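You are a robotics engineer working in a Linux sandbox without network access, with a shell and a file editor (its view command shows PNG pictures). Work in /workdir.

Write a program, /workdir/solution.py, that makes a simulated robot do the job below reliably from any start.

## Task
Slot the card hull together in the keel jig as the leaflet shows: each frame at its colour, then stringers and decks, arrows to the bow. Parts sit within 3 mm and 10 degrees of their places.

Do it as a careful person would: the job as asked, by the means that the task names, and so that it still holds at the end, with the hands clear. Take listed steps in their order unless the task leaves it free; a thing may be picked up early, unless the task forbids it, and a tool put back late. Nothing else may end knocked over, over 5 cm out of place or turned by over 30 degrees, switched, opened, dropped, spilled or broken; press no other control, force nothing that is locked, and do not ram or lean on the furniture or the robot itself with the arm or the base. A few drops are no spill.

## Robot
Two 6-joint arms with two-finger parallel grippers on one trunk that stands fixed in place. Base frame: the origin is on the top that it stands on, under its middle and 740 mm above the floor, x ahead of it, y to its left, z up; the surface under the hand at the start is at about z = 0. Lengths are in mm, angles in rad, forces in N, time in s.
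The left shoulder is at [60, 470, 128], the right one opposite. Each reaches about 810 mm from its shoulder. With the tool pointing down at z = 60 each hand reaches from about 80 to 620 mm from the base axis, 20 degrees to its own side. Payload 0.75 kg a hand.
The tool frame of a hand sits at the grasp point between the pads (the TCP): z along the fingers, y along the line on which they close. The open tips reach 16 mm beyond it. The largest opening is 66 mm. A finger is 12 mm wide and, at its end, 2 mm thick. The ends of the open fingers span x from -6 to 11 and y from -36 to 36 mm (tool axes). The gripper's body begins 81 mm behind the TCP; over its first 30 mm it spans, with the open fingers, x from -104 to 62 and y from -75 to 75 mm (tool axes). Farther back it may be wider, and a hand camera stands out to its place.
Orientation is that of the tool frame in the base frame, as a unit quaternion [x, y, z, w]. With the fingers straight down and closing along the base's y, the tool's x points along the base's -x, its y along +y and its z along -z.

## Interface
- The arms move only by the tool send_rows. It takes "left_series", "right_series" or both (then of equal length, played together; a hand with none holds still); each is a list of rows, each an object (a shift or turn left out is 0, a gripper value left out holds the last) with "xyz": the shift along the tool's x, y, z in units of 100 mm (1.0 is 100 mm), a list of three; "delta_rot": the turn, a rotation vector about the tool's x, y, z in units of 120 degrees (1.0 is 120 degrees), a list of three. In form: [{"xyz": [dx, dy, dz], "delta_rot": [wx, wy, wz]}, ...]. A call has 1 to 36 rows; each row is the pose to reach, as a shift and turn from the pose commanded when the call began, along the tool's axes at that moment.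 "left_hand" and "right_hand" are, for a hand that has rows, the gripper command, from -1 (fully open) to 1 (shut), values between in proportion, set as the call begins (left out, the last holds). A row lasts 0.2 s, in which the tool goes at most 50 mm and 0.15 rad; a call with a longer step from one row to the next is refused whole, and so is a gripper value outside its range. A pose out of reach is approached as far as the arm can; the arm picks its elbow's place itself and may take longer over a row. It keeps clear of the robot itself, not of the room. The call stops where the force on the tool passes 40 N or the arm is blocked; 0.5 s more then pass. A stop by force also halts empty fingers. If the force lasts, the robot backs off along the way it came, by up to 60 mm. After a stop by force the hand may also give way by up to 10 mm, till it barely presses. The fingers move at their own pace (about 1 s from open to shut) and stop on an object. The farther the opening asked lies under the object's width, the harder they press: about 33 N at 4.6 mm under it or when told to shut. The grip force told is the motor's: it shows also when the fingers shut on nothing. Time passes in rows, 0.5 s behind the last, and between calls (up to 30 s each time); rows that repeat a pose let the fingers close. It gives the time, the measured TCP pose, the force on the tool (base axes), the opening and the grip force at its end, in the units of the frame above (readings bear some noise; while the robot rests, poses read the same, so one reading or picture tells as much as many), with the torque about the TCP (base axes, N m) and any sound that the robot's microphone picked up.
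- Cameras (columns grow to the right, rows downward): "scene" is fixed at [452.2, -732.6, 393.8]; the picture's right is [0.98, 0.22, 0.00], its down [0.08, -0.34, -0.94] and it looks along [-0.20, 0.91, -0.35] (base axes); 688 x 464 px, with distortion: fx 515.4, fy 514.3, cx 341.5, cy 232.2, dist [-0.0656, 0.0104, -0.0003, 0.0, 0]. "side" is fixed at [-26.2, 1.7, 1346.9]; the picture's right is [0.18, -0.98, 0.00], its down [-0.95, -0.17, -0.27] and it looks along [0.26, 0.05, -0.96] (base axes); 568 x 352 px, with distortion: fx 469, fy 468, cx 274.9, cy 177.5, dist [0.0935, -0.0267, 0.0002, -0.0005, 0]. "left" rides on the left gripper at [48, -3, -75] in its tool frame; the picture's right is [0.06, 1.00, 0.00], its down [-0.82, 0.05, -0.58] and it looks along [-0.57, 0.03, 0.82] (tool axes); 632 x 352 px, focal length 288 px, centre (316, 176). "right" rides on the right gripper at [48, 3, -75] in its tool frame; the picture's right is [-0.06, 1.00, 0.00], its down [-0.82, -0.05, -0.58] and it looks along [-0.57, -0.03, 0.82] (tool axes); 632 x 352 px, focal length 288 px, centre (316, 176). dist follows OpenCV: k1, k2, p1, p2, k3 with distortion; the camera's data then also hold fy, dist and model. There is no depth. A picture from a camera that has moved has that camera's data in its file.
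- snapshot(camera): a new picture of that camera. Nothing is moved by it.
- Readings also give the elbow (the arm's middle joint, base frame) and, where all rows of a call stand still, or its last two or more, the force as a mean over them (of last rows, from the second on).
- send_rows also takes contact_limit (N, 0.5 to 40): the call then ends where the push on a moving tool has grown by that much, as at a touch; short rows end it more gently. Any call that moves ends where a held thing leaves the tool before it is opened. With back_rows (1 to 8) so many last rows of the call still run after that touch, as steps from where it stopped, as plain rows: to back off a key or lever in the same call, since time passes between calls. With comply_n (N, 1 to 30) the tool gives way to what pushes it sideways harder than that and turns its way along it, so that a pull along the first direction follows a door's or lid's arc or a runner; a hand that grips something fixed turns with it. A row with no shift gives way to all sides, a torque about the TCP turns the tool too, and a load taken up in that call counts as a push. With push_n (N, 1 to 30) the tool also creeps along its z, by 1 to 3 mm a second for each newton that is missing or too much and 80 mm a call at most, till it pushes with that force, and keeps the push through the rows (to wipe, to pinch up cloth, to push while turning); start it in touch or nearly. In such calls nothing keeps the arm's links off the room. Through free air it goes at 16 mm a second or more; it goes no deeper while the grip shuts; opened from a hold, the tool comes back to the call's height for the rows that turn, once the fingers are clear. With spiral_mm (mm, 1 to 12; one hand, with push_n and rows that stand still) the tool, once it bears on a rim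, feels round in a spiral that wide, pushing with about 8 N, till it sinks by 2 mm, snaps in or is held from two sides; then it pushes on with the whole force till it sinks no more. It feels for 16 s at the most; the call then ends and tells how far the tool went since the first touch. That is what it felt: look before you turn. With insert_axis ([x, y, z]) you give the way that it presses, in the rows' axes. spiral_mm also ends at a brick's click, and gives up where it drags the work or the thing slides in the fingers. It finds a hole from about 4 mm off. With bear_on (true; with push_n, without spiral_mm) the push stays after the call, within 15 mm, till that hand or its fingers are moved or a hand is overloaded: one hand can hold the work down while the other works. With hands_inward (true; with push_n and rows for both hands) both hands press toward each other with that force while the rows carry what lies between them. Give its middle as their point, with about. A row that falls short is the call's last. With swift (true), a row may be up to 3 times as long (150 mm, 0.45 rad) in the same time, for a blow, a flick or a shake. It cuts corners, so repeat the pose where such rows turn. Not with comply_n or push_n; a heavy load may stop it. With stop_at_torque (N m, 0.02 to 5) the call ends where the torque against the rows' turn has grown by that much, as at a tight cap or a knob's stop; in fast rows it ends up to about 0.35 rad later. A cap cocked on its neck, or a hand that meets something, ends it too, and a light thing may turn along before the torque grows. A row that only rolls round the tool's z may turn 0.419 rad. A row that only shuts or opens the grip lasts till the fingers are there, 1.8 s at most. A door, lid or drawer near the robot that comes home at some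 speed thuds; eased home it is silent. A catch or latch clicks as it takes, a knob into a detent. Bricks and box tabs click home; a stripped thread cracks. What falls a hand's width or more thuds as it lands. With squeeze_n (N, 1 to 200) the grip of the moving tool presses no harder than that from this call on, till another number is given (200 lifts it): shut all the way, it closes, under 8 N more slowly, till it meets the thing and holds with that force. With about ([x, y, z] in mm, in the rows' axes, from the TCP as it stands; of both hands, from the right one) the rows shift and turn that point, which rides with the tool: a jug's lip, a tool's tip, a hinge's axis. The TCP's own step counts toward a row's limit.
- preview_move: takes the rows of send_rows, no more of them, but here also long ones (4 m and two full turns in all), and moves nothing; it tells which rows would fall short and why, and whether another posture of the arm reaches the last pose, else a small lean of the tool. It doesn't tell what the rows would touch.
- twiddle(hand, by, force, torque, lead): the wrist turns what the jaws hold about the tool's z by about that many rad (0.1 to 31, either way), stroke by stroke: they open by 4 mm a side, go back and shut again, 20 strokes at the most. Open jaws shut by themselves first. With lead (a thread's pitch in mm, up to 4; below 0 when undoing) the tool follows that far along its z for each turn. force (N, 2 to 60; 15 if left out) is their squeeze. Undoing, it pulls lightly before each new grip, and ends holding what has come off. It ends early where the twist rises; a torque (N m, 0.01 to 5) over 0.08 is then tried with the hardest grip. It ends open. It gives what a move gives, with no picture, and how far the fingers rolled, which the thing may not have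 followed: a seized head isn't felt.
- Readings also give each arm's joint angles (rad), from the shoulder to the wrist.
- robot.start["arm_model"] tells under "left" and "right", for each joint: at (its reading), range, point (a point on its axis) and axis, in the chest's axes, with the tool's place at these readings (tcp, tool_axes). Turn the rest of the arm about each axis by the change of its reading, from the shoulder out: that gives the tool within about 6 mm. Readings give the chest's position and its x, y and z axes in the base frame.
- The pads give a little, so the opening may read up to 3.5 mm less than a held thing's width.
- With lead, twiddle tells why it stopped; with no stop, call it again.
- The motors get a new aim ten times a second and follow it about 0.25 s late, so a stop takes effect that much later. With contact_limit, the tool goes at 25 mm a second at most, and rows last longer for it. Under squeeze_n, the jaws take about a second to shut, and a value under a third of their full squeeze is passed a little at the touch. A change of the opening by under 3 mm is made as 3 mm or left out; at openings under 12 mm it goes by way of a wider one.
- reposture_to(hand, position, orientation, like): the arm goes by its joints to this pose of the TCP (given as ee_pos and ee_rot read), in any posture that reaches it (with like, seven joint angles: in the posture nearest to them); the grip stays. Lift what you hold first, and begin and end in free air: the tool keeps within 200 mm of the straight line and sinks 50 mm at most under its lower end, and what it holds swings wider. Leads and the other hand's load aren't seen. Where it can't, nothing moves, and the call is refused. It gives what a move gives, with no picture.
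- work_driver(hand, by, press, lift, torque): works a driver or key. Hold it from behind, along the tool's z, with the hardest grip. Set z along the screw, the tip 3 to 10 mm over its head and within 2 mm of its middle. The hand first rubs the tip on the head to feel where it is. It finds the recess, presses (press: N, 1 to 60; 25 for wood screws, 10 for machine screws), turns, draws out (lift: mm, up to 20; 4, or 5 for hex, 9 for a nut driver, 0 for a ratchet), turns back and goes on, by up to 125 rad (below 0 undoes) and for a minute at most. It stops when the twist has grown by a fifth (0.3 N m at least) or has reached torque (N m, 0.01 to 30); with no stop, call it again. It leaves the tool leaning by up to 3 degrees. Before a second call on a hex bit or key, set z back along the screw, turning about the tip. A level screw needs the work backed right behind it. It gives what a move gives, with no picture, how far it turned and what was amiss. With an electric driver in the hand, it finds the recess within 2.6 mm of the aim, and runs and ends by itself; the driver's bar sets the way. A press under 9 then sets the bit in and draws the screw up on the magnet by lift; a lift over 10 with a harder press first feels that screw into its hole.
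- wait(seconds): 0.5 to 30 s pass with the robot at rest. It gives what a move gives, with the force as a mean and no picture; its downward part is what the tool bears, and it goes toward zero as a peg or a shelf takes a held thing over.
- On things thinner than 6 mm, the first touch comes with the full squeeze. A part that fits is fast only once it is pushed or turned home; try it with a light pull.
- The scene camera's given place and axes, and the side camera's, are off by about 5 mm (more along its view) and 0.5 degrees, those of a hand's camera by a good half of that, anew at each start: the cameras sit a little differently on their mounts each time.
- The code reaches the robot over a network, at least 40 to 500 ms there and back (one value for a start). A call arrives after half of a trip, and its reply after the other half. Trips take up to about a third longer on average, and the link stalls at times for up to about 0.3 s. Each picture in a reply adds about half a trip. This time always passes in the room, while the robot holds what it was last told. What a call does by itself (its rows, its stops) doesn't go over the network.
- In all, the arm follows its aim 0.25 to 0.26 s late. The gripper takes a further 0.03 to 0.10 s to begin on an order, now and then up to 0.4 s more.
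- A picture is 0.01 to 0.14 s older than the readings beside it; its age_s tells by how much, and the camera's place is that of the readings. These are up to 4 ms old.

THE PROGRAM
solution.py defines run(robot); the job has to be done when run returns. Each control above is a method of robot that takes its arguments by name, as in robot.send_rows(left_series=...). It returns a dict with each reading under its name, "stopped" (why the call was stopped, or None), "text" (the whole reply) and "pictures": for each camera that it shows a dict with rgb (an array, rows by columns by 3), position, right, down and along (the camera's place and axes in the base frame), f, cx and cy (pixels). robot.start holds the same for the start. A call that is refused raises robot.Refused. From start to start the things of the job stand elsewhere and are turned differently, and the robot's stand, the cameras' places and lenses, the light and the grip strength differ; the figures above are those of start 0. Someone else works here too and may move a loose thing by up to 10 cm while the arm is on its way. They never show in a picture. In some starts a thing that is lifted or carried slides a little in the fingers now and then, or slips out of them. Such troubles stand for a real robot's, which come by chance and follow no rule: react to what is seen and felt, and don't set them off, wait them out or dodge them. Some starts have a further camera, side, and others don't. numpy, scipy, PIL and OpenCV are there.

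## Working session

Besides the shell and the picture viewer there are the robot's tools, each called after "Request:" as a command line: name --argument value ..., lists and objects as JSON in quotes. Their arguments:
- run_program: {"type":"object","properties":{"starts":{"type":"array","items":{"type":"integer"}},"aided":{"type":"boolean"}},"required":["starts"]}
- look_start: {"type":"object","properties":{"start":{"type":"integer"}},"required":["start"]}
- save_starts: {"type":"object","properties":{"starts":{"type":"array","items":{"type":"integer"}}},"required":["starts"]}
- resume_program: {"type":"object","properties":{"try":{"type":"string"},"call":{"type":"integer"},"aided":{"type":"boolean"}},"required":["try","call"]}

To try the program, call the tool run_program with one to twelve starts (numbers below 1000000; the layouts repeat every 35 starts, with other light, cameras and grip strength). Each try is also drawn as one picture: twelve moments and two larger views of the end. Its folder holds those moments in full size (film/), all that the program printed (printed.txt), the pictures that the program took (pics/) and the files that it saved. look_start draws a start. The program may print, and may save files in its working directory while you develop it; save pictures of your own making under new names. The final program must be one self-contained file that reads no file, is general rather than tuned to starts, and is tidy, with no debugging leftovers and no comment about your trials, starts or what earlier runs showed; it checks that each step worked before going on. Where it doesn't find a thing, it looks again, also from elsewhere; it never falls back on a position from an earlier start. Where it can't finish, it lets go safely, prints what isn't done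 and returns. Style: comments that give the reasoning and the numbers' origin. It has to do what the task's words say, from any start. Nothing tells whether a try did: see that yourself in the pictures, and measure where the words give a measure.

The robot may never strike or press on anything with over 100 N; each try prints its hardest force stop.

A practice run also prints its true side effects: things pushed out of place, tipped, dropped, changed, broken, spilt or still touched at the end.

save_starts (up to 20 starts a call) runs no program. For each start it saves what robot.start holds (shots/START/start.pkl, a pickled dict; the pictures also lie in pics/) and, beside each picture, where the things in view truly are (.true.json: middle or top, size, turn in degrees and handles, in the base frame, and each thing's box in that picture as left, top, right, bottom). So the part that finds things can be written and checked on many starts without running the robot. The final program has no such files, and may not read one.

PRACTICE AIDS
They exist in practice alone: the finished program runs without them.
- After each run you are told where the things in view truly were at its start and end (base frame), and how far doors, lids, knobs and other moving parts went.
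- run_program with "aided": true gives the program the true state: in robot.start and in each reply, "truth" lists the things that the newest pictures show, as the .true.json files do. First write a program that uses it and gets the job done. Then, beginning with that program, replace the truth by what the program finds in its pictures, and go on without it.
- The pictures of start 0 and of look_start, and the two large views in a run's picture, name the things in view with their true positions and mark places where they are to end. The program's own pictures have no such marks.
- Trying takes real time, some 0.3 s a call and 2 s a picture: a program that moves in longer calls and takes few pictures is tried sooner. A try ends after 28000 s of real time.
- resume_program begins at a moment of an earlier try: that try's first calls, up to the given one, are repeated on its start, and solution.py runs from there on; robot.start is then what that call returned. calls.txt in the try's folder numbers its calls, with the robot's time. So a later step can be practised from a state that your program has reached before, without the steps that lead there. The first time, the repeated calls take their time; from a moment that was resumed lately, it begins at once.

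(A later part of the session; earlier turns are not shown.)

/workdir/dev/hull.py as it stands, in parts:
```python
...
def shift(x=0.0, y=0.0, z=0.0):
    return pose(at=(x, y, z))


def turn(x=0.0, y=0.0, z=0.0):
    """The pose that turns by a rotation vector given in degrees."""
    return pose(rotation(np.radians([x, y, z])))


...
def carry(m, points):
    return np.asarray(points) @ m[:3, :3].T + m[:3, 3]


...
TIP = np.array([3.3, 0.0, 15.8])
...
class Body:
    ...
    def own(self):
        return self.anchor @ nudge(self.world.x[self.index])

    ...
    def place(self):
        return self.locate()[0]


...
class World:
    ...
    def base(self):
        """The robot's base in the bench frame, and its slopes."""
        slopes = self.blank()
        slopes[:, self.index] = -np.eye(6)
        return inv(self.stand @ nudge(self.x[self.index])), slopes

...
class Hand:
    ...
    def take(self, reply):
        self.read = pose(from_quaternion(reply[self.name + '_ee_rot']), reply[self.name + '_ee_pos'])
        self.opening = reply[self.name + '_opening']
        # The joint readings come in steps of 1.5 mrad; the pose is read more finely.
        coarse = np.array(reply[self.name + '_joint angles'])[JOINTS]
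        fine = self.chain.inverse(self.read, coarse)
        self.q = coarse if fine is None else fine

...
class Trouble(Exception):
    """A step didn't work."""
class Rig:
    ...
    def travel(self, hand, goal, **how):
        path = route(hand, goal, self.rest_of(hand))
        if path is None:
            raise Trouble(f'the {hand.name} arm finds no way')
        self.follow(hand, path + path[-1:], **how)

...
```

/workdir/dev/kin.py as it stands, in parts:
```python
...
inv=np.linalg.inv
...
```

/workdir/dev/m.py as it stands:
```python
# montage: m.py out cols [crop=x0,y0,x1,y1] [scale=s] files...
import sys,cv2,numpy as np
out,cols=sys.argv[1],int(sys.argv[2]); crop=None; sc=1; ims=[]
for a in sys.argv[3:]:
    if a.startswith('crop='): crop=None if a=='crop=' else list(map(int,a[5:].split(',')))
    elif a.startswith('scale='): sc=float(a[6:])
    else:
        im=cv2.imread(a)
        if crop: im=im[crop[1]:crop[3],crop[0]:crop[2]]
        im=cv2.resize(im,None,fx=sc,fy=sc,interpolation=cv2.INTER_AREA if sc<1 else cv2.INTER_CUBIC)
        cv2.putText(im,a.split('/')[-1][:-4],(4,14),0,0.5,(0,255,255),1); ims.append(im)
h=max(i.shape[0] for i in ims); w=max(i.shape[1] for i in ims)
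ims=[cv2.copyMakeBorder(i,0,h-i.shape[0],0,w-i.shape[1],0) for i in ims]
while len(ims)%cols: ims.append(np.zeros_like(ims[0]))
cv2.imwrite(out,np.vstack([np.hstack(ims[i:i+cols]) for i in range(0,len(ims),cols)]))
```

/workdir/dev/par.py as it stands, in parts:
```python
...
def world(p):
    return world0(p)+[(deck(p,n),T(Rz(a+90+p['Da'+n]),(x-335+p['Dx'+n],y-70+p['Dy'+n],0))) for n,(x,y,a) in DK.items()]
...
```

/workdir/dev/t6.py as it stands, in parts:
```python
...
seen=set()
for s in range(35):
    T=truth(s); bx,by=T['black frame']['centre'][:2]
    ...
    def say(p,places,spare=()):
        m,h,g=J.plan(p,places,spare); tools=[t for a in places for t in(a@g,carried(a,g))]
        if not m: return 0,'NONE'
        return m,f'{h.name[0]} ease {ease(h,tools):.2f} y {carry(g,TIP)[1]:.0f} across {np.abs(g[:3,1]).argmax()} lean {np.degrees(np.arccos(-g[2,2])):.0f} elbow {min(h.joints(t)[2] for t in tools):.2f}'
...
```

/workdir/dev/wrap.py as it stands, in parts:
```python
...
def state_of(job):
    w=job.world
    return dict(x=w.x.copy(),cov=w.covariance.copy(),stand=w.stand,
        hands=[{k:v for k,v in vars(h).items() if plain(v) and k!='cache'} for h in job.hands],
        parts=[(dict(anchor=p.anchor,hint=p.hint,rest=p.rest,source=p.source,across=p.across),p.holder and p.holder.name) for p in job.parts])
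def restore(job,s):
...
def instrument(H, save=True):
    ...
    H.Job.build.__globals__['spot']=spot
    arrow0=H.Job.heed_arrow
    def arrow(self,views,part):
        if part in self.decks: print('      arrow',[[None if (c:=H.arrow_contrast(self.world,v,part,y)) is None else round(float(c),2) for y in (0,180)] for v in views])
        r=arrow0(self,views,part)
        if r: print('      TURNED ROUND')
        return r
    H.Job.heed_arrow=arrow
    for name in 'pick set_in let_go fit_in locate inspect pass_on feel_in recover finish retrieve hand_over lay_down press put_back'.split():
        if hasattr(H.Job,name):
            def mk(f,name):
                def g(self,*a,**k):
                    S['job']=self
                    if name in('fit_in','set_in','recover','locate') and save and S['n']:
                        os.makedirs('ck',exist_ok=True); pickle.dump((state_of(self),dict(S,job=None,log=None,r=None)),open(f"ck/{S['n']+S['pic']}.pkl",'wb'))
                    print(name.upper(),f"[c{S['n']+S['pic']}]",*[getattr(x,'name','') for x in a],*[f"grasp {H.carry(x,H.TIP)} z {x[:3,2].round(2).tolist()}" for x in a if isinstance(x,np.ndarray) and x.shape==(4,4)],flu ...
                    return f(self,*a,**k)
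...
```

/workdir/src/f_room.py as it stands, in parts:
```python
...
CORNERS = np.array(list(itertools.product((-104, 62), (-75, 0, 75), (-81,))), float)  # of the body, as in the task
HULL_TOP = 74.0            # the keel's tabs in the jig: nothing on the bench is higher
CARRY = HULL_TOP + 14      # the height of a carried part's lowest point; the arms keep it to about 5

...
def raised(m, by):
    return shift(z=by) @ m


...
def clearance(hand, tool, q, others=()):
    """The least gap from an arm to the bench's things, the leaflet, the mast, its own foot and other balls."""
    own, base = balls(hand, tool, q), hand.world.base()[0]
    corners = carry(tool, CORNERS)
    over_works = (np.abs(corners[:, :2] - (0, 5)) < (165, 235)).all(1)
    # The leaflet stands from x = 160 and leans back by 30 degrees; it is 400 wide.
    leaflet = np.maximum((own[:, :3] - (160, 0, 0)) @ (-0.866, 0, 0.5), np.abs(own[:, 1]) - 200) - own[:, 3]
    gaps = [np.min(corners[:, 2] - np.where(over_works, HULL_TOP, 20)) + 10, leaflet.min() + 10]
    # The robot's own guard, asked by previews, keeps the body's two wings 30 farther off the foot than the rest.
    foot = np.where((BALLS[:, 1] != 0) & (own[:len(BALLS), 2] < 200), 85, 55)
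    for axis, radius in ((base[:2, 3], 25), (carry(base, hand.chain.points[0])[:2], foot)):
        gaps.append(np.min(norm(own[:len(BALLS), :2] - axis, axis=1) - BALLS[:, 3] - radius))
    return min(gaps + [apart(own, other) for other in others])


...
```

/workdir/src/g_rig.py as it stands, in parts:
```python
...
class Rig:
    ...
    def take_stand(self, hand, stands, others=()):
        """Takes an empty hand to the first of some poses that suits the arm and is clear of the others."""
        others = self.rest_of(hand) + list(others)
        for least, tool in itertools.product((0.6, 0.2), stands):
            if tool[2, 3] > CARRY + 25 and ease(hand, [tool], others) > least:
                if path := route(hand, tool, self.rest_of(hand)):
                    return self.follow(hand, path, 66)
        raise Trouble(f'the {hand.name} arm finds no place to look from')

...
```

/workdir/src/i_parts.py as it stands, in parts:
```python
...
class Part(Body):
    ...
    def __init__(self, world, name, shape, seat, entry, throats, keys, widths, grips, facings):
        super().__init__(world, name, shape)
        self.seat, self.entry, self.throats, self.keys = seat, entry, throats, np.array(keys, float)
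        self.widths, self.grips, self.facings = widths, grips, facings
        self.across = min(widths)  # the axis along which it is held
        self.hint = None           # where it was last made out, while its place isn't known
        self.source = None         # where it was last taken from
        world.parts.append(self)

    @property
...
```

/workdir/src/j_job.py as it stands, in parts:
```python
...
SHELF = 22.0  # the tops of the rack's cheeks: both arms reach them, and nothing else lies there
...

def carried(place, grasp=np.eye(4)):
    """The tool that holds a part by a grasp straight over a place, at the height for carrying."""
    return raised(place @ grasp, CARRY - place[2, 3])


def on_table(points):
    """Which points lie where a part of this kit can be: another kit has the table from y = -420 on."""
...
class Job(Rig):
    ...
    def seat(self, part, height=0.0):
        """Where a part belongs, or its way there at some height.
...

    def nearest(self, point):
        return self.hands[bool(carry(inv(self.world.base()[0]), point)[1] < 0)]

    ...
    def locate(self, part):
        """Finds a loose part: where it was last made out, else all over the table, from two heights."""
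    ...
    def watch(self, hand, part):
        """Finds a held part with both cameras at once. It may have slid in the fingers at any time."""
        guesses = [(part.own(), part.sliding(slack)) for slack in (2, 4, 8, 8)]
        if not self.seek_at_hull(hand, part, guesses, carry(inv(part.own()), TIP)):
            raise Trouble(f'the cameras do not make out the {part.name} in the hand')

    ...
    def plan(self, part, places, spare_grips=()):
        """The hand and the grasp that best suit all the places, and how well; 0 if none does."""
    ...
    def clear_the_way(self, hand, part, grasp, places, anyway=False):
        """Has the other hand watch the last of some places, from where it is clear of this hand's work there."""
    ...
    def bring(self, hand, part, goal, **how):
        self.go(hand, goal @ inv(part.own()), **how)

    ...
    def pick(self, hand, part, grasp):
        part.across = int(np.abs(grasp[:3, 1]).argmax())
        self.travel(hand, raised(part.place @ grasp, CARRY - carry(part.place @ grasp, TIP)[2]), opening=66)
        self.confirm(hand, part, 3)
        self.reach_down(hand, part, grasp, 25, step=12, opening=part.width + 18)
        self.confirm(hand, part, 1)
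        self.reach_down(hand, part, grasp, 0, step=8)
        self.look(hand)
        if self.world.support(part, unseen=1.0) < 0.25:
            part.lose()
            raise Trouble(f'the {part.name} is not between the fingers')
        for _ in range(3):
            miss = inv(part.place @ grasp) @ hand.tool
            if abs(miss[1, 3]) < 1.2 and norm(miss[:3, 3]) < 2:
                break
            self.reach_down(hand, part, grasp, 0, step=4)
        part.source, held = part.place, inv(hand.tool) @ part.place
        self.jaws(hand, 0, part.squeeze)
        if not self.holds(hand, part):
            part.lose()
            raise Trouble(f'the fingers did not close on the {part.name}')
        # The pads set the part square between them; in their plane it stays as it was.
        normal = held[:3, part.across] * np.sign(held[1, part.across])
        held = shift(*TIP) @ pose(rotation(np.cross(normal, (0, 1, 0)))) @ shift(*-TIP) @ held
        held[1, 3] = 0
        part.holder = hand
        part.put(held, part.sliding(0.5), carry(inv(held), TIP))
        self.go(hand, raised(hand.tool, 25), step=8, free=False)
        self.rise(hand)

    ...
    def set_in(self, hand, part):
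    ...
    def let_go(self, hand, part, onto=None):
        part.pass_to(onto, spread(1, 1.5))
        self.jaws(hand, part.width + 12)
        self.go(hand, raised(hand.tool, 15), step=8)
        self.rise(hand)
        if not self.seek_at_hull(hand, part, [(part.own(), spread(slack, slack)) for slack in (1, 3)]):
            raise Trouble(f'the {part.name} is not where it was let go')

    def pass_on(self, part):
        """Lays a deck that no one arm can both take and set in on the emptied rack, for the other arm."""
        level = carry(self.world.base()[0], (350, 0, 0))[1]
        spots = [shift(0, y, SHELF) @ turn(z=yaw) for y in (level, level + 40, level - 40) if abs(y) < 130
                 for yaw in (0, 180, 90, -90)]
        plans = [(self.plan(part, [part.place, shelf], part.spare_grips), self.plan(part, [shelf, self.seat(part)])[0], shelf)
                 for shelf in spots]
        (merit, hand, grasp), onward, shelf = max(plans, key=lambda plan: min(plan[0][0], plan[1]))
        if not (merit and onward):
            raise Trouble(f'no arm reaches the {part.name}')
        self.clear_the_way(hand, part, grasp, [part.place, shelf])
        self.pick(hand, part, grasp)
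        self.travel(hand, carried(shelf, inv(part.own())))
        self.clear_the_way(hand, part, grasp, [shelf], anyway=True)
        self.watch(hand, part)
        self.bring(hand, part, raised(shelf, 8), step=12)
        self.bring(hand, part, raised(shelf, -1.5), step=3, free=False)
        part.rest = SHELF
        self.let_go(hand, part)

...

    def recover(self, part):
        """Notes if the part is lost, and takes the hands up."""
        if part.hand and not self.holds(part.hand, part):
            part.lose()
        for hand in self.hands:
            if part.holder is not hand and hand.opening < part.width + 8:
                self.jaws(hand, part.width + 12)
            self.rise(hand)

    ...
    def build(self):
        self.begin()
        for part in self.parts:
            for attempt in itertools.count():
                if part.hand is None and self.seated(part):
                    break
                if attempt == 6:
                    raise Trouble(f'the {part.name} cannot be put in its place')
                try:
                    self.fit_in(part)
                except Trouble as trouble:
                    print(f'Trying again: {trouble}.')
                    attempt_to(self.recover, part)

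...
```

```bash
cd /workdir; python3 dev/m.py v/a.png 2 scale=0.6 runs/012_start5/ov/{205_left,206_left,207_right,208_left}.jpg; sed -n 159,191p runs/012_start5/printed.txt | cut -c1-220
```

```text
   603.2 c447 l  4 to [-117.4   43.8   90.4] miss [-1.4 -0.3  0.   0.  -0.1  0.1] open 23.4 grip 12.4 F [ 3. -3.  8.]
   604.3 c448 l  2 to [-117.4   43.8   87.4] miss [-0.7 -0.4  1.3 -0.1 -0.1 -0. ] open 23.4 grip 12.1 F [ 1. -4. 11.]
      see 175r 176l 0.61/449 0.72/417 0.2s (0.2 0.0) (0.4 0.0) | hull [-0.3  0.3  0.   0.1] | fore 0.81/79 0.77/135 by [ 0.  -0.  -0.  -0.1 -0.   0.1] off [-0.4  0.3 -0.1 -0.1  0.2  0.1]
LET_GO [c450] left fore deck keel
   607.0 c451 l  6 to [-118.3   44.9   89.3] miss [ 0.6 -0.4 -0.5 -0.1  0.1  0. ] open 36.3 grip 0.0 F [-0.  1. -3.]
   608.5 c452 l  3 to [-117.6   44.5  103.8] miss [ 0.2  1.8 -1.2  0.2 -0.   0.1] open 36.3 grip 0.1 F [ -0.   2. -10.]
   609.6 c453 l  2 to [-117.4   46.4  113.8] miss [-0.9  1.7 -0.1 -0.   0.   0.1] open 36.3 grip 0.0 F [ -0.   2. -10.]
      see 177r 178l 0.61/455 0.72/413 0.2s (0.1 0.0) (0.2 0.1) | hull [-0.2  0.3  0.   0.2] | fore 0.80/83 0.83/120 by [ 0.2  0.1  0.   0.  -0.3 -0. ] off [-0.2  0.4 -0.1 -0.  -0.1  0.1]
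      arrow [[None, -0.1], [None, -0.09]]
FIT_IN [c455] middle deck
LOCATE [c455] middle deck
INSPECT [c455] middle deck
   613.1 c456 r  9 to [-180.9 -322.4  142.6] miss [ 0.4  1.2  0.   0.1  0.2 -0.4] open 65.5 grip 0.1 F [ 5. 10.  2.]
      see 179r 0.69/279 0.0s (0.9 0.2)
      spot middle deck 0.73 [-181.8 -279.7    0. ] 23
      see 179r 0.71/254 0.1s (0.2 0.0) | middle 0.81/121 by [ 0.2  1.2 -0.1 -0.  -0.   0.7] at [-182.  -278.5   -0.1] 23.9
      see 179r 0.71/258 0.1s (0.2 0.0) | middle 0.73/123 by [-0.2 -1.2 -0.1 -0.   0.   0.8] at [-182.1 -278.5   -0.1] -156.0
      see 179r 0.70/257 0.1s (0.1 0.0) | middle 0.34/122 by [ 5.9 -4.3  0.1 -0.1  0.  -0. ] at [-180.1 -272.5    0.1] 113.1
      see 179r 0.70/253 0.1s (0.1 0.0) | middle 0.33/137 by [-5.9 -4.1  0.  -0.   0.   1.1] at [-187.8 -275.9    0. ] -65.7
      see 179r 0.71/257 0.1s (0.2 0.0) | middle 0.73/124 by [-0.2 -1.2 -0.1 -0.   0.   0.8] at [-182.  -278.5   -0.1] -156.0
      ->  at [-182.  -278.5   -0.1] 23.9
      arrow [[0.59, 0.0]]
   616.2 c458 l  7 to [-115.5  137.1  187.3] miss [-0.3  1.8  1.5 -0.1 -0.4 -0.4] open 65.9 grip 0.1 F [  9. -10.   2.]
PICK [c458] right middle deck  grasp [0.  0.  8.5] z [0.0, 0.17, -0.98]
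   618.3 c459 r  7 to [-182.2 -278.1  104.1] miss [ 0.9  0.6  0.3  0.1  0.1 -0.1] open 65.5 grip 0.1 F [-1.  0.  7.]
      see 180r 0.75/249 0.1s (0.2 0.0) | middle 0.82/119 by [ 0.1 -0.   0.1 -0.1 -0.2  0. ] at [-181.9 -278.5   -0. ] 23.9
      arrow [[0.73, None]]
   620.6 c461 r  6 to [-182.2 -278.    49.6] miss [ 0.2 -0.4 -1.4 -0.2  0.   0.1] open 41.7 grip 0.0 F [0. 2. 7.]
      see 181r 0.83/56 0.1s (0.6 0.1) | middle 0.81/158 by [-0.1 -0.1  0.1 -0.   0.  -0. ] at [-182.  -278.6    0.1] 23.9
      arrow [[0.73, None]]
   622.5 c463 r  4 to [-182.3 -278.1   24.7] miss [-0.2  0.4  0.8  0.   0.   0. ] open 41.7 grip 0.1 F [0. 2. 6.]
      see 182r 0.86/37 0.1s (0.3 0.0)
   624.7 c465 r  6 to [-182.3 -277.7   25.6] miss [ 0.3 -0.1  0.1 -0.1  0.2 -0.2] open 23.4 grip 12.2 F [-3. -3. -0.]
```

View /workdir/v/a.png

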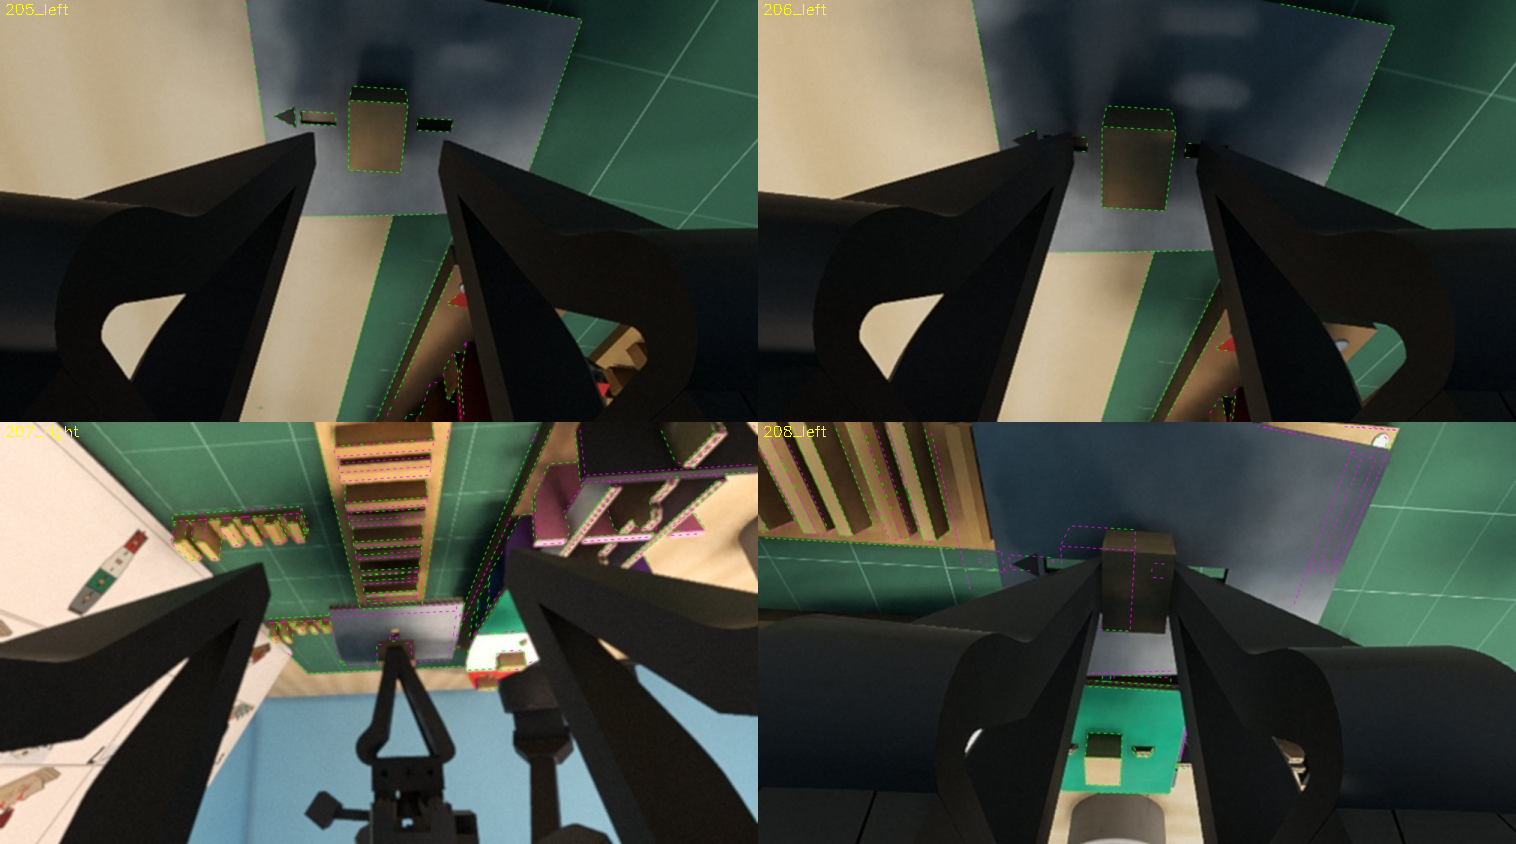

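```bash
cd /workdir; python3 - <<'X'
import re
def sub(f,a,b):
    s=open(f).read(); assert s.count(a)==1,(f,a,s.count(a)); open(f,'w').write(s.replace(a,b))
sub('src/j_job.py',"        held[1, 3] = 0\n","        held[1, 3] -= carry(held @ grasp, TIP)[1]\n")
sub('src/f_room.py',"""HULL_TOP = 74.0            # the keel's tabs in the jig: nothing on the bench is higher
CARRY = HULL_TOP + 14      # the height of a carried part's lowest point; the arms keep it to about 5""",
"""HULL_TOP = 85.0            # the knobs of the seated decks: nothing on the bench is higher
CARRY = HULL_TOP + 15      # the height of a carried part's lowest point; the arms keep it to about 7""")
sub('src/f_room.py',"HULL_TOP, 20)) + 10,","HULL_TOP - 21, 10)),")
s=open('src/j_job.py').read()
a=s.index("    def pass_on(self, part):"); b=s.index("    def recover(self, part):")
s=s[:a]+'''    def take(self, part):
        """Picks a part up for its seat. If no one arm can do both, it is first bound for the emptied rack."""
        if part.anchor is None or (part in self.decks and part.holder is None):
            self.locate(part)
        part.shelf, (merit, hand, grasp) = None, self.plan(part, [part.place, self.seat(part)])
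        if not merit and part in self.decks:
            level = carry(self.world.base()[0], (350, 0, 0))[1]
            shelves = [shift(0, y, SHELF) @ turn(z=yaw) for y in (level, level + 40, level - 40) if abs(y) < 130
                       for yaw in (0, 180, 90, -90)]
            plans = [(shelf, self.plan(part, [part.place, shelf], part.spare_grips),
                      self.plan(part, [shelf, self.seat(part)])) for shelf in shelves]
            part.shelf, (merit, hand, grasp), onward = max(plans, key=lambda plan: min(plan[1][0], plan[2][0]))
            merit = min(merit, onward[0])
        if not merit:
            raise Trouble(f'no arm reaches the {part.name} and its place')
        self.clear_the_way(hand, part, grasp, [part.place, self.bound_for(part)])
        self.pick(hand, part, grasp)

    def bound_for(self, part):
        return self.seat(part) if part.shelf is None else part.shelf

    def fit_in(self, part):
        """Takes a part from wherever it is to its seat, or as far as the shelf."""
        if part.hand is None:
            self.take(part)
        hand, grasp, goal = part.hand, inv(part.own()), self.bound_for(part)
        self.travel(hand, carried(goal, grasp))
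        self.clear_the_way(hand, part, grasp, [goal], anyway=True)
        self.watch(hand, part)
        if part.shelf is None:
            self.set_in(hand, part)
            self.let_go(hand, part, None if part is self.keel else self.keel)
        else:
            self.bring(hand, part, raised(goal, 8), step=12)
            self.bring(hand, part, raised(goal, -1.5), step=3, free=False)
            part.rest = SHELF
            self.let_go(hand, part)

'''+s[b:]
s=s.replace("if attempt == 6:","if attempt == 8:")
open('src/j_job.py','w').write(s)
sub('src/i_parts.py',"        self.source = None         # where it was last taken from\n","        self.source = None         # where it was last taken from\n        self.shelf = None          # where it is to be laid down for the other arm\n")
sub('dev/wrap.py',"source=p.source,","source=p.source,shelf=p.shelf,")
sub('dev/wrap.py',"'pick set_in","'take pick set_in")
X
./mkdev.sh; cd dev; sed -i 's/for s in range(35):/for s in map(int,sys.argv[1:]):/' t6.py; python3 t6.py 0 2 3 5 11 12 7 17 32 10
```

```text
start 0 bench 385.0 70.0
   keel           l ease 0.43 y 124 across 0 lean 0 elbow 0.80
   yellow frame   l ease 0.53 y 0 across 1 lean 30 elbow 0.58
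   black frame    r ease 0.22 y 0 across 1 lean 35 elbow 0.36
   near stringer  l ease 0.60 y 42 across 0 lean 0 elbow 0.63
   bow deck       NONE | r ease 0.88 y -11 across 0 lean 10 elbow 0.78 | l ease 0.88 y -11 across 0 lean 10 elbow 0.78 at [378.0, -201.0]
start 2 bench 385.0 20.0
   keel           l ease 0.39 y 124 across 0 lean 10 elbow 0.70
   yellow frame   r ease 0.48 y 0 across 1 lean 30 elbow 0.52
   purple frame   l ease 0.52 y 0 across 1 lean 25 elbow 0.49
   far stringer   l ease 0.66 y 42 across 0 lean 10 elbow 0.78
   near stringer  l ease 0.34 y 42 across 0 lean 10 elbow 0.41
   bow deck       r ease 0.62 y -11 across 0 lean 30 elbow 0.51
start 3 bench 335.0 20.0
   keel           l ease 0.37 y 82 across 0 lean 0 elbow 0.65
   yellow frame   r ease 0.59 y 0 across 1 lean 25 elbow 0.55
   purple frame   l ease 0.65 y 0 across 1 lean 20 elbow 0.54
   stern deck     l ease 0.59 y 10 across 0 lean 30 elbow 1.13
start 5 bench 335.0 70.0
   keel           l ease 0.40 y 40 across 0 lean 0 elbow 0.72
   black frame    r ease 0.49 y 0 across 1 lean 30 elbow 0.54
   bow deck       NONE | r ease 0.96 y -11 across 0 lean 10 elbow 0.99 | l ease 1.00 y -11 across 0 lean 0 elbow 0.91 at [357.0, -222.0]
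   stern deck     NONE | l ease 0.63 y 10 across 1 lean 0 elbow 0.90 | r ease 0.88 y 10 across 0 lean 0 elbow 0.73 at [149.0, 327.0]
start 11 bench 385.0 120.0
   keel           l ease 0.45 y 82 across 0 lean 0 elbow 0.84
   bow deck       NONE | r ease 0.88 y -11 across 0 lean 10 elbow 0.78 | l ease 0.88 y -11 across 0 lean 10 elbow 0.78 at [432.0, -119.0]
start 12 bench 335.0 120.0
   keel           l ease 0.42 y -2 across 0 lean 0 elbow 0.78
   bow deck       NONE | r ease 0.96 y -11 across 0 lean 10 elbow 1.12 | l ease 0.87 y -11 across 0 lean 0 elbow 0.72 at [303.0, -178.0]
start 7 bench 385.0 70.0
   bow deck       NONE | r ease 0.83 y -11 across 0 lean 10 elbow 0.72 | l ease 0.96 y -11 across 0 lean 10 elbow 0.90 at [322.0, -189.0]
   stern deck     NONE | l ease 0.36 y 10 across 0 lean 0 elbow 0.90 | l ease 0.85 y 10 across 0 lean 10 elbow 0.74 at [218.0, 418.0]
start 17 bench 335.0 20.0
   bow deck       r ease 0.65 y -11 across 0 lean 30 elbow 0.75
   stern deck     NONE | l ease 0.96 y 10 across 0 lean 10 elbow 0.99 | r ease 1.00 y 10 across 0 lean 0 elbow 0.91 at [92.0, 267.0]
start 32 bench 335.0 20.0
   bow deck       NONE | r ease 0.81 y -11 across 0 lean 0 elbow 0.91 | l ease 0.87 y -11 across 0 lean 0 elbow 0.72 at [354.0, -195.0]
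   stern deck     NONE | l ease 0.34 y 10 across 1 lean 0 elbow 0.87 | r ease 0.99 y 10 across 0 lean 0 elbow 0.86 at [91.0, 325.0]
start 10 bench 335.0 20.0
   bow deck       r ease 0.46 y -11 across 0 lean 30 elbow 0.82
   stern deck     NONE | l ease 0.64 y 10 across 0 lean 20 elbow 1.23 | r ease 1.00 y 10 across 0 lean 0 elbow 0.91 at [86.0, 300.0]
```

```bash
cd /workdir; python3 - <<'X'
def sub(f,a,b,n=1):
    s=open(f).read(); assert s.count(a)==n,(f,a,s.count(a)); open(f,'w').write(s.replace(a,b))
sub('src/f_room.py',"""HULL_TOP = 85.0            # the knobs of the seated decks: nothing on the bench is higher
CARRY = HULL_TOP + 15      # the height of a carried part's lowest point; the arms keep it to about 7""",
"""HULL_TOP = 74.0  # the keel's tabs in the jig
KNOB_TOP = 85.0  # the knobs of the seated decks: nothing on the bench is higher""")
sub('src/f_room.py',"HULL_TOP - 21, 10)),","HULL_TOP, 20)) + 10,")
sub('src/g_rig.py',"tool[2, 3] > CARRY + 25","tool[2, 3] > KNOB_TOP + 28")
sub('src/j_job.py','''def carried(place, grasp=np.eye(4)):
    """The tool that holds a part by a grasp straight over a place, at the height for carrying."""
    return raised(place @ grasp, CARRY - place[2, 3])


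''','')
sub('src/j_job.py','''    def nearest(self, point):''','''    def ceiling(self):
        """The height for the lowest point of what is carried. The arms keep it to about 7."""
        return 15 + (KNOB_TOP if self.decks[0].holder is self.keel else HULL_TOP)

    def carried(self, place, grasp):
        """The tool that holds a part by a grasp straight over a place, at the height for carrying."""
        return raised(place @ grasp, self.ceiling() - place[2, 3])

    def nearest(self, point):''')
s=open('src/j_job.py').read()
import re
s=re.sub(r'(?<![.\w])(?<!def )carried\(','self.carried(',s).replace('CARRY','self.ceiling()')
open('src/j_job.py','w').write(s)
X
grep -n "carried\|ceiling" src/j_job.py; sed -i 's/carried(a,g)/J.carried(a,g)/' dev/t6.py; ./mkdev.sh; cd dev; python3 t6.py 0
```

```text
43:    def ceiling(self):
44:        """The height for the lowest point of what is carried. The arms keep it to about 7."""
47:    def carried(self, place, grasp):
49:        return raised(place @ grasp, self.ceiling() - place[2, 3])
168:            room = ease(hand, [tool for place in places for tool in (place @ grasp, self.carried(place, grasp))])
179:            for tool in (place @ grasp, self.carried(place, grasp)):
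209:        self.travel(hand, raised(part.place @ grasp, self.ceiling() - carry(part.place @ grasp, TIP)[2]), opening=66)
246:        if lowest < self.ceiling() - 5:
247:            self.go(hand, raised(hand.tool, self.ceiling() - lowest), step=14)
325:        self.travel(hand, self.carried(goal, grasp))
349:        self.travel(hand, self.carried(part.source, inv(part.own())))
start 0 bench 385.0 70.0
   keel           l ease 0.45 y 124 across 0 lean 0 elbow 0.85
   yellow frame   l ease 0.58 y 0 across 1 lean 30 elbow 0.64
   black frame    r ease 0.32 y 0 across 1 lean 35 elbow 0.47
   near stringer  l ease 0.64 y 42 across 0 lean 0 elbow 0.68
   bow deck       NONE | r ease 0.92 y -11 across 0 lean 10 elbow 0.82 | l ease 0.92 y -11 across 0 lean 10 elbow 0.82 at [378.0, -201.0]
```

Request:
run_program --starts '[0,1,2,3,5,7,11,12,17,29,30,32]'

```text
start 0: the program ran to its end; ended at 875 s after 567 calls; force stops 0; side effects: none; picture: runs/013_start0/film.png
truly, at the start (base frame, mm): keel middle [523.0, 75.0, 36.0], turned -90.0 degrees; red frame middle [385.0, 30.0, 31.0], turned -90.0 degrees; orange frame middle [385.0, 190.0, 31.0], turned -90.0 degrees; yellow frame middle [385.0, -50.0, 31.0], turned -90.0 degrees; green frame middle [385.0, 110.0, 31.0], turned -90.0 degrees; teal frame middle [385.0, 230.0, 31.0], turned -90.0 degrees; blue frame middle [385.0, -90.0, 31.0], turned -90.0 degrees; purple frame middle [385.0, 150.0, 31.0], turned -90.0 degrees; pink frame middle [385.0, -10.0, 31.0], turned -90.0 degrees; black frame middle [385.0, 70.0, 31.0], turned -90.0 degrees; stringer middle [459.0, 70.0, 14.0], turned -90.0 degrees; stringer middle [491.0, 63.0, 14.0], turned -90.0 degrees; bow deck middle [378.0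, -201.0, 10.0], turned -116.0 degrees; fore deck middle [395.0, 367.0, 10.0], turned 103.0 degrees; middle deck middle [161.0, -228.0, 10.0], turned 58.0 degrees; stern deck middle [110.0, 288.0, 10.0], turned 93.0 degrees
truly, at the end (base frame, mm): keel middle [267.0, 76.0, 44.0], turned -90.0 degrees; red frame middle [267.0, 221.0, 41.0], turned -90.0 degrees; orange frame middle [267.0, 179.0, 41.0], turned -86.0 degrees; yellow frame middle [267.0, 137.0, 41.0], turned -88.0 degrees; green frame middle [267.0, 95.0, 41.0], turned -88.0 degrees; teal frame middle [267.0, 53.0, 41.0], turned -87.0 degrees; blue frame middle [267.0, 11.0, 41.0], turned -89.0 degrees; purple frame middle [267.0, -31.0, 41.0], turned -90.0 degrees; pink frame middle [267.0, -73.0, 41.0], turned -90.0 degrees; black frame middle [267.0, -115.0, 41.0], turned -86.0 degrees; stringer middle [289.0, 35.0, 58.0], turned -90.0 degrees; stringer middle [245.0, 28.0, 58.0], turned -90.0 degrees; bow deck middle [267.0, 231.0, 76.0], turned -90.0 degrees; fore deck middle [267.0, 116.0, 76.0], turned -90.0 degrees; middle deck middle [267.0, 11.0, 76.0], turned -90.0 degrees; stern deck middle [267.0, -83.0, 76.0], turned -90.0 degrees
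.9  0.2]
   857.3 c557 l  4 to [-116.9 -135.2   91.5] miss [ 0.1  0.1 -1.5  0.1  0.2  0.1] open 23.3 grip 12.7 F [  8. -15.  13.]
   859.2 c558 l  2 to [-116.9 -135.2   88.5] miss [-1.4  0.7  2.  -0.  -0.1 -0.2] open 23.3 grip 12.4 F [ 10. -27.   0.]
      see 223r 224l 0.64/558 0.70/374 0.2s (0.1 0.0) (0.5 0.0) | hull [-0.4  0.5  0.1 -0. ] | stern 0.75/88 0.78/144 by [-0.   0.1  0.1  0.4  0.1 -0.1] off [-0.4  0.5 -0.1  0.2  0.3 -0.2]
LET_GO [c560] left stern deck keel
   861.9 c561 l  6 to [-118.4 -133.6   90.2] miss [-0.9  0.1 -2.7  0.5  0.2 -0. ] open 36.3 grip 0.1 F [  4. -10.   0.]
   863.4 c562 l  3 to [-119.3 -133.5  102.5] miss [-0.9  1.   2.4 -0.1  0.1  0.3] open 36.3 grip 0.1 F [ 1. -0. -8.]
   864.7 c563 l  3 to [-120.2 -132.5  124.9] miss [-0.4  0.5  1.6 -0.   0.  -0.1] open 36.3 grip 0.0 F [ 0.  0. -7.]
      see 225r 226l 0.63/613 0.69/392 0.2s (0.1 0.0) (0.5 0.0) | hull [-0.3  0.5  0.1  0.1] | stern 0.80/97 0.81/117 by [ 0.1 -0.2  0.   0.3 -0.5  0. ] off [-0.3  0.4 -0.1  0.5 -0.2 -0.2]
      arrow [[0.56, -0.04], [0.81, -0.05]]
FINISH [c565]
   872.0 c566 l 24 to [-124.3  227.6  216.3] miss [-0.5  0.8  0.5  0.2 -0.1 -0.1] open 65.9 grip 0.0 F [ 8. -8.  4.]
   874.6 c567 r  9 to [-122.2 -367.8  214.7] miss [ 0.3 -0.7  0.6  0.1 -0.2  0.1] open 65.9 grip 0.1 F [-1. -0. -8.]
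Not in place: near stringer.
END keel [267.7  75.2  44.2] off [-0.3  0.5  0.1 -0.   0.1  0. ]
END red frame [268.3 220.3  40.9] off [ 0.3  0.3  0.2  0.4 -0.2 -0.4]
END orange frame [268.1 177.8  41. ] off [ 0.2  0.1  0.1  0.8 -0.1  4.4]
END yellow frame [268.6 136.3  41.1] off [0.4 0.3 0.1 0.5 0.7 3.3]
END green frame [268.2  94.4  41.2] off [ 0.1  0.   0.1 -0.5  0.7  3.4]
END teal frame [267.8  51.8  41.3] off [ 0.2 -0.   0.   0.8 -0.   2.9]
END blue frame [267.6  10.4  41.3] off [ 0.1  0.6 -0.1  0.9 -0.1  1.2]
END purple frame [267.5 -32.   41.6] off [ 0.  -0.1  0.1  0.2  0.1  0.5]
END pink frame [267.4 -73.9  41.6] off [ 0.1 -0.2 -0.  -0.3  0.2  0.1]
END black frame [ 267.3 -115.6   41.5] off [ 0.2  0.4 -0.3  0.3 -0.1  4.2]
END far stringer [289.9  31.8  58. ] off [ 0.3  0.8 -0.3  0.8  0.4 -0. ]
END near stringer [245.4  31.6  58.2] off [-0.9  0.2 -0.1 -1.2  5.   0.2]
END bow deck [268.2 230.8  75.5] off [ 0.1 -0.6  0.3 -0.5 -0.   0.2]
END fore deck [267.8 115.8  75.6] off [-0.   0.6  0.   0.5 -0.2 -0.1]
END middle deck [267.5  10.6  75.7] off [-0.1  0.4 -0.2  0.5  0.1 -0.3]
END stern deck [267.  -83.4  76.1] off [-0.3  0.4 -0.1  0.5 -0.2 -0.2]
real 1169 cpu 52 sim 874.6

start 1: the program ran to its end; ended at 799 s after 506 calls; force stops 0; side effects: none; picture: runs/013_start1/film.png
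truly, at the start (base frame, mm): keel middle [523.0, 75.0, 36.0], turned -90.0 degrees; red frame middle [385.0, 30.0, 31.0], turned -90.0 degrees; orange frame middle [385.0, 190.0, 31.0], turned -90.0 degrees; yellow frame middle [385.0, -50.0, 31.0], turned -90.0 degrees; green frame middle [385.0, 110.0, 31.0], turned -90.0 degrees; teal frame middle [385.0, 230.0, 31.0], turned -90.0 degrees; blue frame middle [385.0, -90.0, 31.0], turned -90.0 degrees; purple frame middle [385.0, 150.0, 31.0], turned -90.0 degrees; pink frame middle [385.0, -10.0, 31.0], turned -90.0 degrees; black frame middle [385.0, 70.0, 31.0], turned -90.0 degrees; stringer middle [459.0, 70.0, 14.0], turned -90.0 degrees; stringer middle [491.0, 70.0, 14.0], turned -90.0 degrees; bow deck middle [433.0, -274.0, 10.0], turned -73.0 degrees; fore deck middle [378.0, 323.0, 10.0], turned 158.0 degrees; middle deck middle [102.0, -114.0, 10.0], turned 140.0 degrees; stern deck middle [146.0, 270.0, 10.0], turned -74.0 degrees
truly, at the end (base frame, mm): keel middle [267.0, 75.0, 44.0], turned -90.0 degrees; red frame middle [267.0, 219.0, 41.0], turned -90.0 degrees; orange frame middle [267.0, 177.0, 41.0], turned -89.0 degrees; yellow frame middle [267.0, 135.0, 41.0], turned -90.0 degrees; green frame middle [267.0, 93.0, 41.0], turned -90.0 degrees; teal frame middle [267.0, 51.0, 41.0], turned -90.0 degrees; blue frame middle [267.0, 9.0, 41.0], turned -90.0 degrees; purple frame middle [267.0, -33.0, 41.0], turned -90.0 degrees; pink frame middle [267.0, -75.0, 41.0], turned -90.0 degrees; black frame middle [267.0, -116.0, 41.0], turned -90.0 degrees; stringer middle [289.0, 30.0, 58.0], turned -90.0 degrees; stringer middle [245.0, 28.0, 58.0], turned -90.0 degrees; bow deck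 middle [266.0, 230.0, 76.0], turned -90.0 degrees; fore deck middle [267.0, 114.0, 76.0], turned -90.0 degrees; middle deck middle [267.0, 9.0, 76.0], turned -90.0 degrees; stern deck middle [267.0, -85.0, 76.0], turned -90.0 degrees
 10.7  0.   0.6 -0. ]
   782.4 c496 l  4 to [-118.6 -145.3   90.9] miss [-1.  -0.4 -0.5  0.1 -0.3 -0.2] open 23.3 grip 11.7 F [ 13. -30.   3.]
   784.3 c497 l  2 to [-118.6 -145.3   87.9] miss [-0.4 -0.5  2.2 -0.2 -0.3 -0. ] open 23.3 grip 12.0 F [-4.  7.  2.]
      see 203r 204l 0.70/572 0.74/343 0.2s (0.1 0.0) (0.2 0.0) | hull [-0.  -0.7 -0.  -0. ] | stern 0.82/78 0.78/152 by [-0.   0.1 -0.   0.4  0.  -0. ] off [-0.3 -0.2 -0.   0.1 -0.3 -0.1]
LET_GO [c499] left stern deck keel
   787.2 c500 l  6 to [-118.4 -146.3   89.9] miss [-0.6  0.3  2.   0.  -0.1  0. ] open 36.3 grip 0.1 F [-9. 20. -5.]
   789.0 c501 l  3 to [-118.9 -145.9  107. ] miss [-0.4  0.8  0.   0.3 -0.   0.1] open 36.3 grip 0.0 F [-2.  5. -9.]
   790.3 c502 l  3 to [-119.3 -145.1  126.1] miss [-0.2  0.8 -2.1  0.2 -0.   0. ] open 36.3 grip 0.1 F [-12.  28.  -7.]
      see 205r 206l 0.70/594 0.75/273 0.2s (0.1 0.0) (0.3 0.1) | hull [-0.1 -0.8 -0.  -0.1] | stern 0.83/87 0.79/114 by [-0.   0.2 -0.   0.   0.4 -0. ] off [-0.3  0.  -0.   0.1  0.1 -0.2]
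      arrow [[None, -0.11], [None, -0.12]]
FINISH [c504]
   795.7 c505 l 18 to [-126.1  227.9  215.5] miss [-0.1 -1.9  1.7 -0.  -0.2 -0.1] open 66.0 grip 0.0 F [10. -9.  5.]
   798.9 c506 r 10 to [-119.6 -367.4  215. ] miss [-0.  -0.6 -0.3 -0.   0.1  0.3] open 66.0 grip 0.0 F [-9. -6. -7.]
The hull is built.
END keel [267.5  73.8  44.4] off [-0.1 -0.8 -0.  -0.  -0.1  0. ]
END red frame [268.9 218.7  41.4] off [ 0.1  0.1  0.1  0.4 -0.4  0. ]
END orange frame [268.9 176.4  41.4] off [ 0.1 -0.1  0.1  0.5  0.4  0.6]
END yellow frame [268.6 134.6  41.5] off [0.3 0.  0.1 0.4 0.3 0.8]
END green frame [268.2  92.8  41.4] off [ 0.3  0.  -0.1 -0.1  0.4  0.3]
END teal frame [267.3  50.5  41.2] off [ 0.1 -0.1 -0.3  0.4 -0.3 -0.1]
END blue frame [266.7   8.8  41.5] off [ 0.   0.1 -0.   0.2 -0.4  0.1]
END purple frame [266.5 -33.4  41.4] off [ 0.  -0.1 -0.1  0.1  0.   0.1]
END pink frame [266.  -75.4  41.7] off [ 0.1  0.1  0.1  0.5 -0.2  0.2]
END black frame [ 265.5 -117.2   41.6] off [-0.1  0.1 -0.1  0.2 -0.1  0.3]
END far stringer [289.4  29.1  58.1] off [ 0.5 -0.4 -0.4 -0.  -0.7 -0.2]
END near stringer [245.1  27.9  58.2] off [-0.1 -2.1 -0.3  0.   0.7  0. ]
END bow deck [268.7 229.1  76.1] off [-0.3 -0.6  0.3  0.2 -0.1 -0.2]
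END fore deck [267.9 113.4  76. ] off [ 0.  -0.3  0.1  0.3 -0.1  0.1]
END middle deck [266.6   8.5  76. ] off [-0.2 -0.3 -0.   0.3  0.1  0.1]
END stern deck [265.6 -85.2  76.1] off [-0.3  0.  -0.   0.1  0.1 -0.2]
real 1005 cpu 48 sim 798.9

start 2: the program ran to its end; ended at 551 s after 385 calls; force stops 0; side effects: none; picture: runs/013_start2/film.png
truly, at the start (base frame, mm): keel middle [523.0, 25.0, 36.0], turned -90.0 degrees; red frame middle [385.0, -20.0, 31.0], turned -90.0 degrees; orange frame middle [385.0, 140.0, 31.0], turned -90.0 degrees; yellow frame middle [385.0, -100.0, 31.0], turned -90.0 degrees; green frame middle [385.0, 60.0, 31.0], turned -90.0 degrees; teal frame middle [385.0, 180.0, 31.0], turned -90.0 degrees; blue frame middle [385.0, -140.0, 31.0], turned -90.0 degrees; purple frame middle [385.0, 100.0, 31.0], turned -90.0 degrees; pink frame middle [385.0, -60.0, 31.0], turned -90.0 degrees; black frame middle [385.0, 20.0, 31.0], turned -90.0 degrees; stringer middle [459.0, 20.0, 14.0], turned -90.0 degrees; stringer middle [491.0, 20.0, 14.0], turned -90.0 degrees; bow deck middle [284.0, -304.0, 10.0], turned -78.0 degrees; fore deck middle [474.0, 383.0, 10.0], turned 86.0 degrees; middle deck middle [94.0, -96.0, 10.0], turned 78.0 degrees; stern deck middle [187.0, 273.0, 10.0], turned -9.0 degrees
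truly, at the end (base frame, mm): keel middle [267.0, 25.0, 44.0], turned -90.0 degrees; red frame middle [267.0, 171.0, 41.0], turned -90.0 degrees; orange frame middle [267.0, 129.0, 41.0], turned -90.0 degrees; yellow frame middle [267.0, 86.0, 41.0], turned -88.0 degrees; green frame middle [267.0, 44.0, 41.0], turned -88.0 degrees; teal frame middle [267.0, 2.0, 41.0], turned -88.0 degrees; blue frame middle [267.0, -40.0, 41.0], turned -88.0 degrees; purple frame middle [267.0, -82.0, 41.0], turned -88.0 degrees; pink frame middle [267.0, -124.0, 41.0], turned -89.0 degrees; black frame middle [267.0, -165.0, 41.0], turned -90.0 degrees; stringer middle [289.0, -18.0, 58.0], turned -90.0 degrees; stringer middle [245.0, -21.0, 58.0], turned -90.0 degrees; bow deck middle [284.0, -304.0, 10.0], turned -78.0 degrees; fore deck middle [474.0, 383.0, 10.0], turned 86.0 degrees; middle deck middle [94.0, -96.0, 10.0], turned 78.0 degrees; stern deck middle [187.0, 273.0, 10.0], turned -9.0 degrees
   0. ] -165.2
      see 148l 0.68/480 0.1s (0.0 0.0) | stern 0.25/7 by [ 1.6  2.1 -0.  -0.  -0.  -2. ] at [194.9 -50.5  -0. ] 10.1
      see 148l 0.68/482 0.1s (0.1 0.0) | stern 0.34/7 by [ 4.4  9.   0.  -0.   0.   3. ] at [191.6 -47.6   0. ] -74.9
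      see 148l 0.69/481 0.1s (0.1 0.0) | stern 0.49/5 by [ -0.9 -11.9   0.    0.   -0.   -5.7] at [213.2 -39.3   0. ] 96.4
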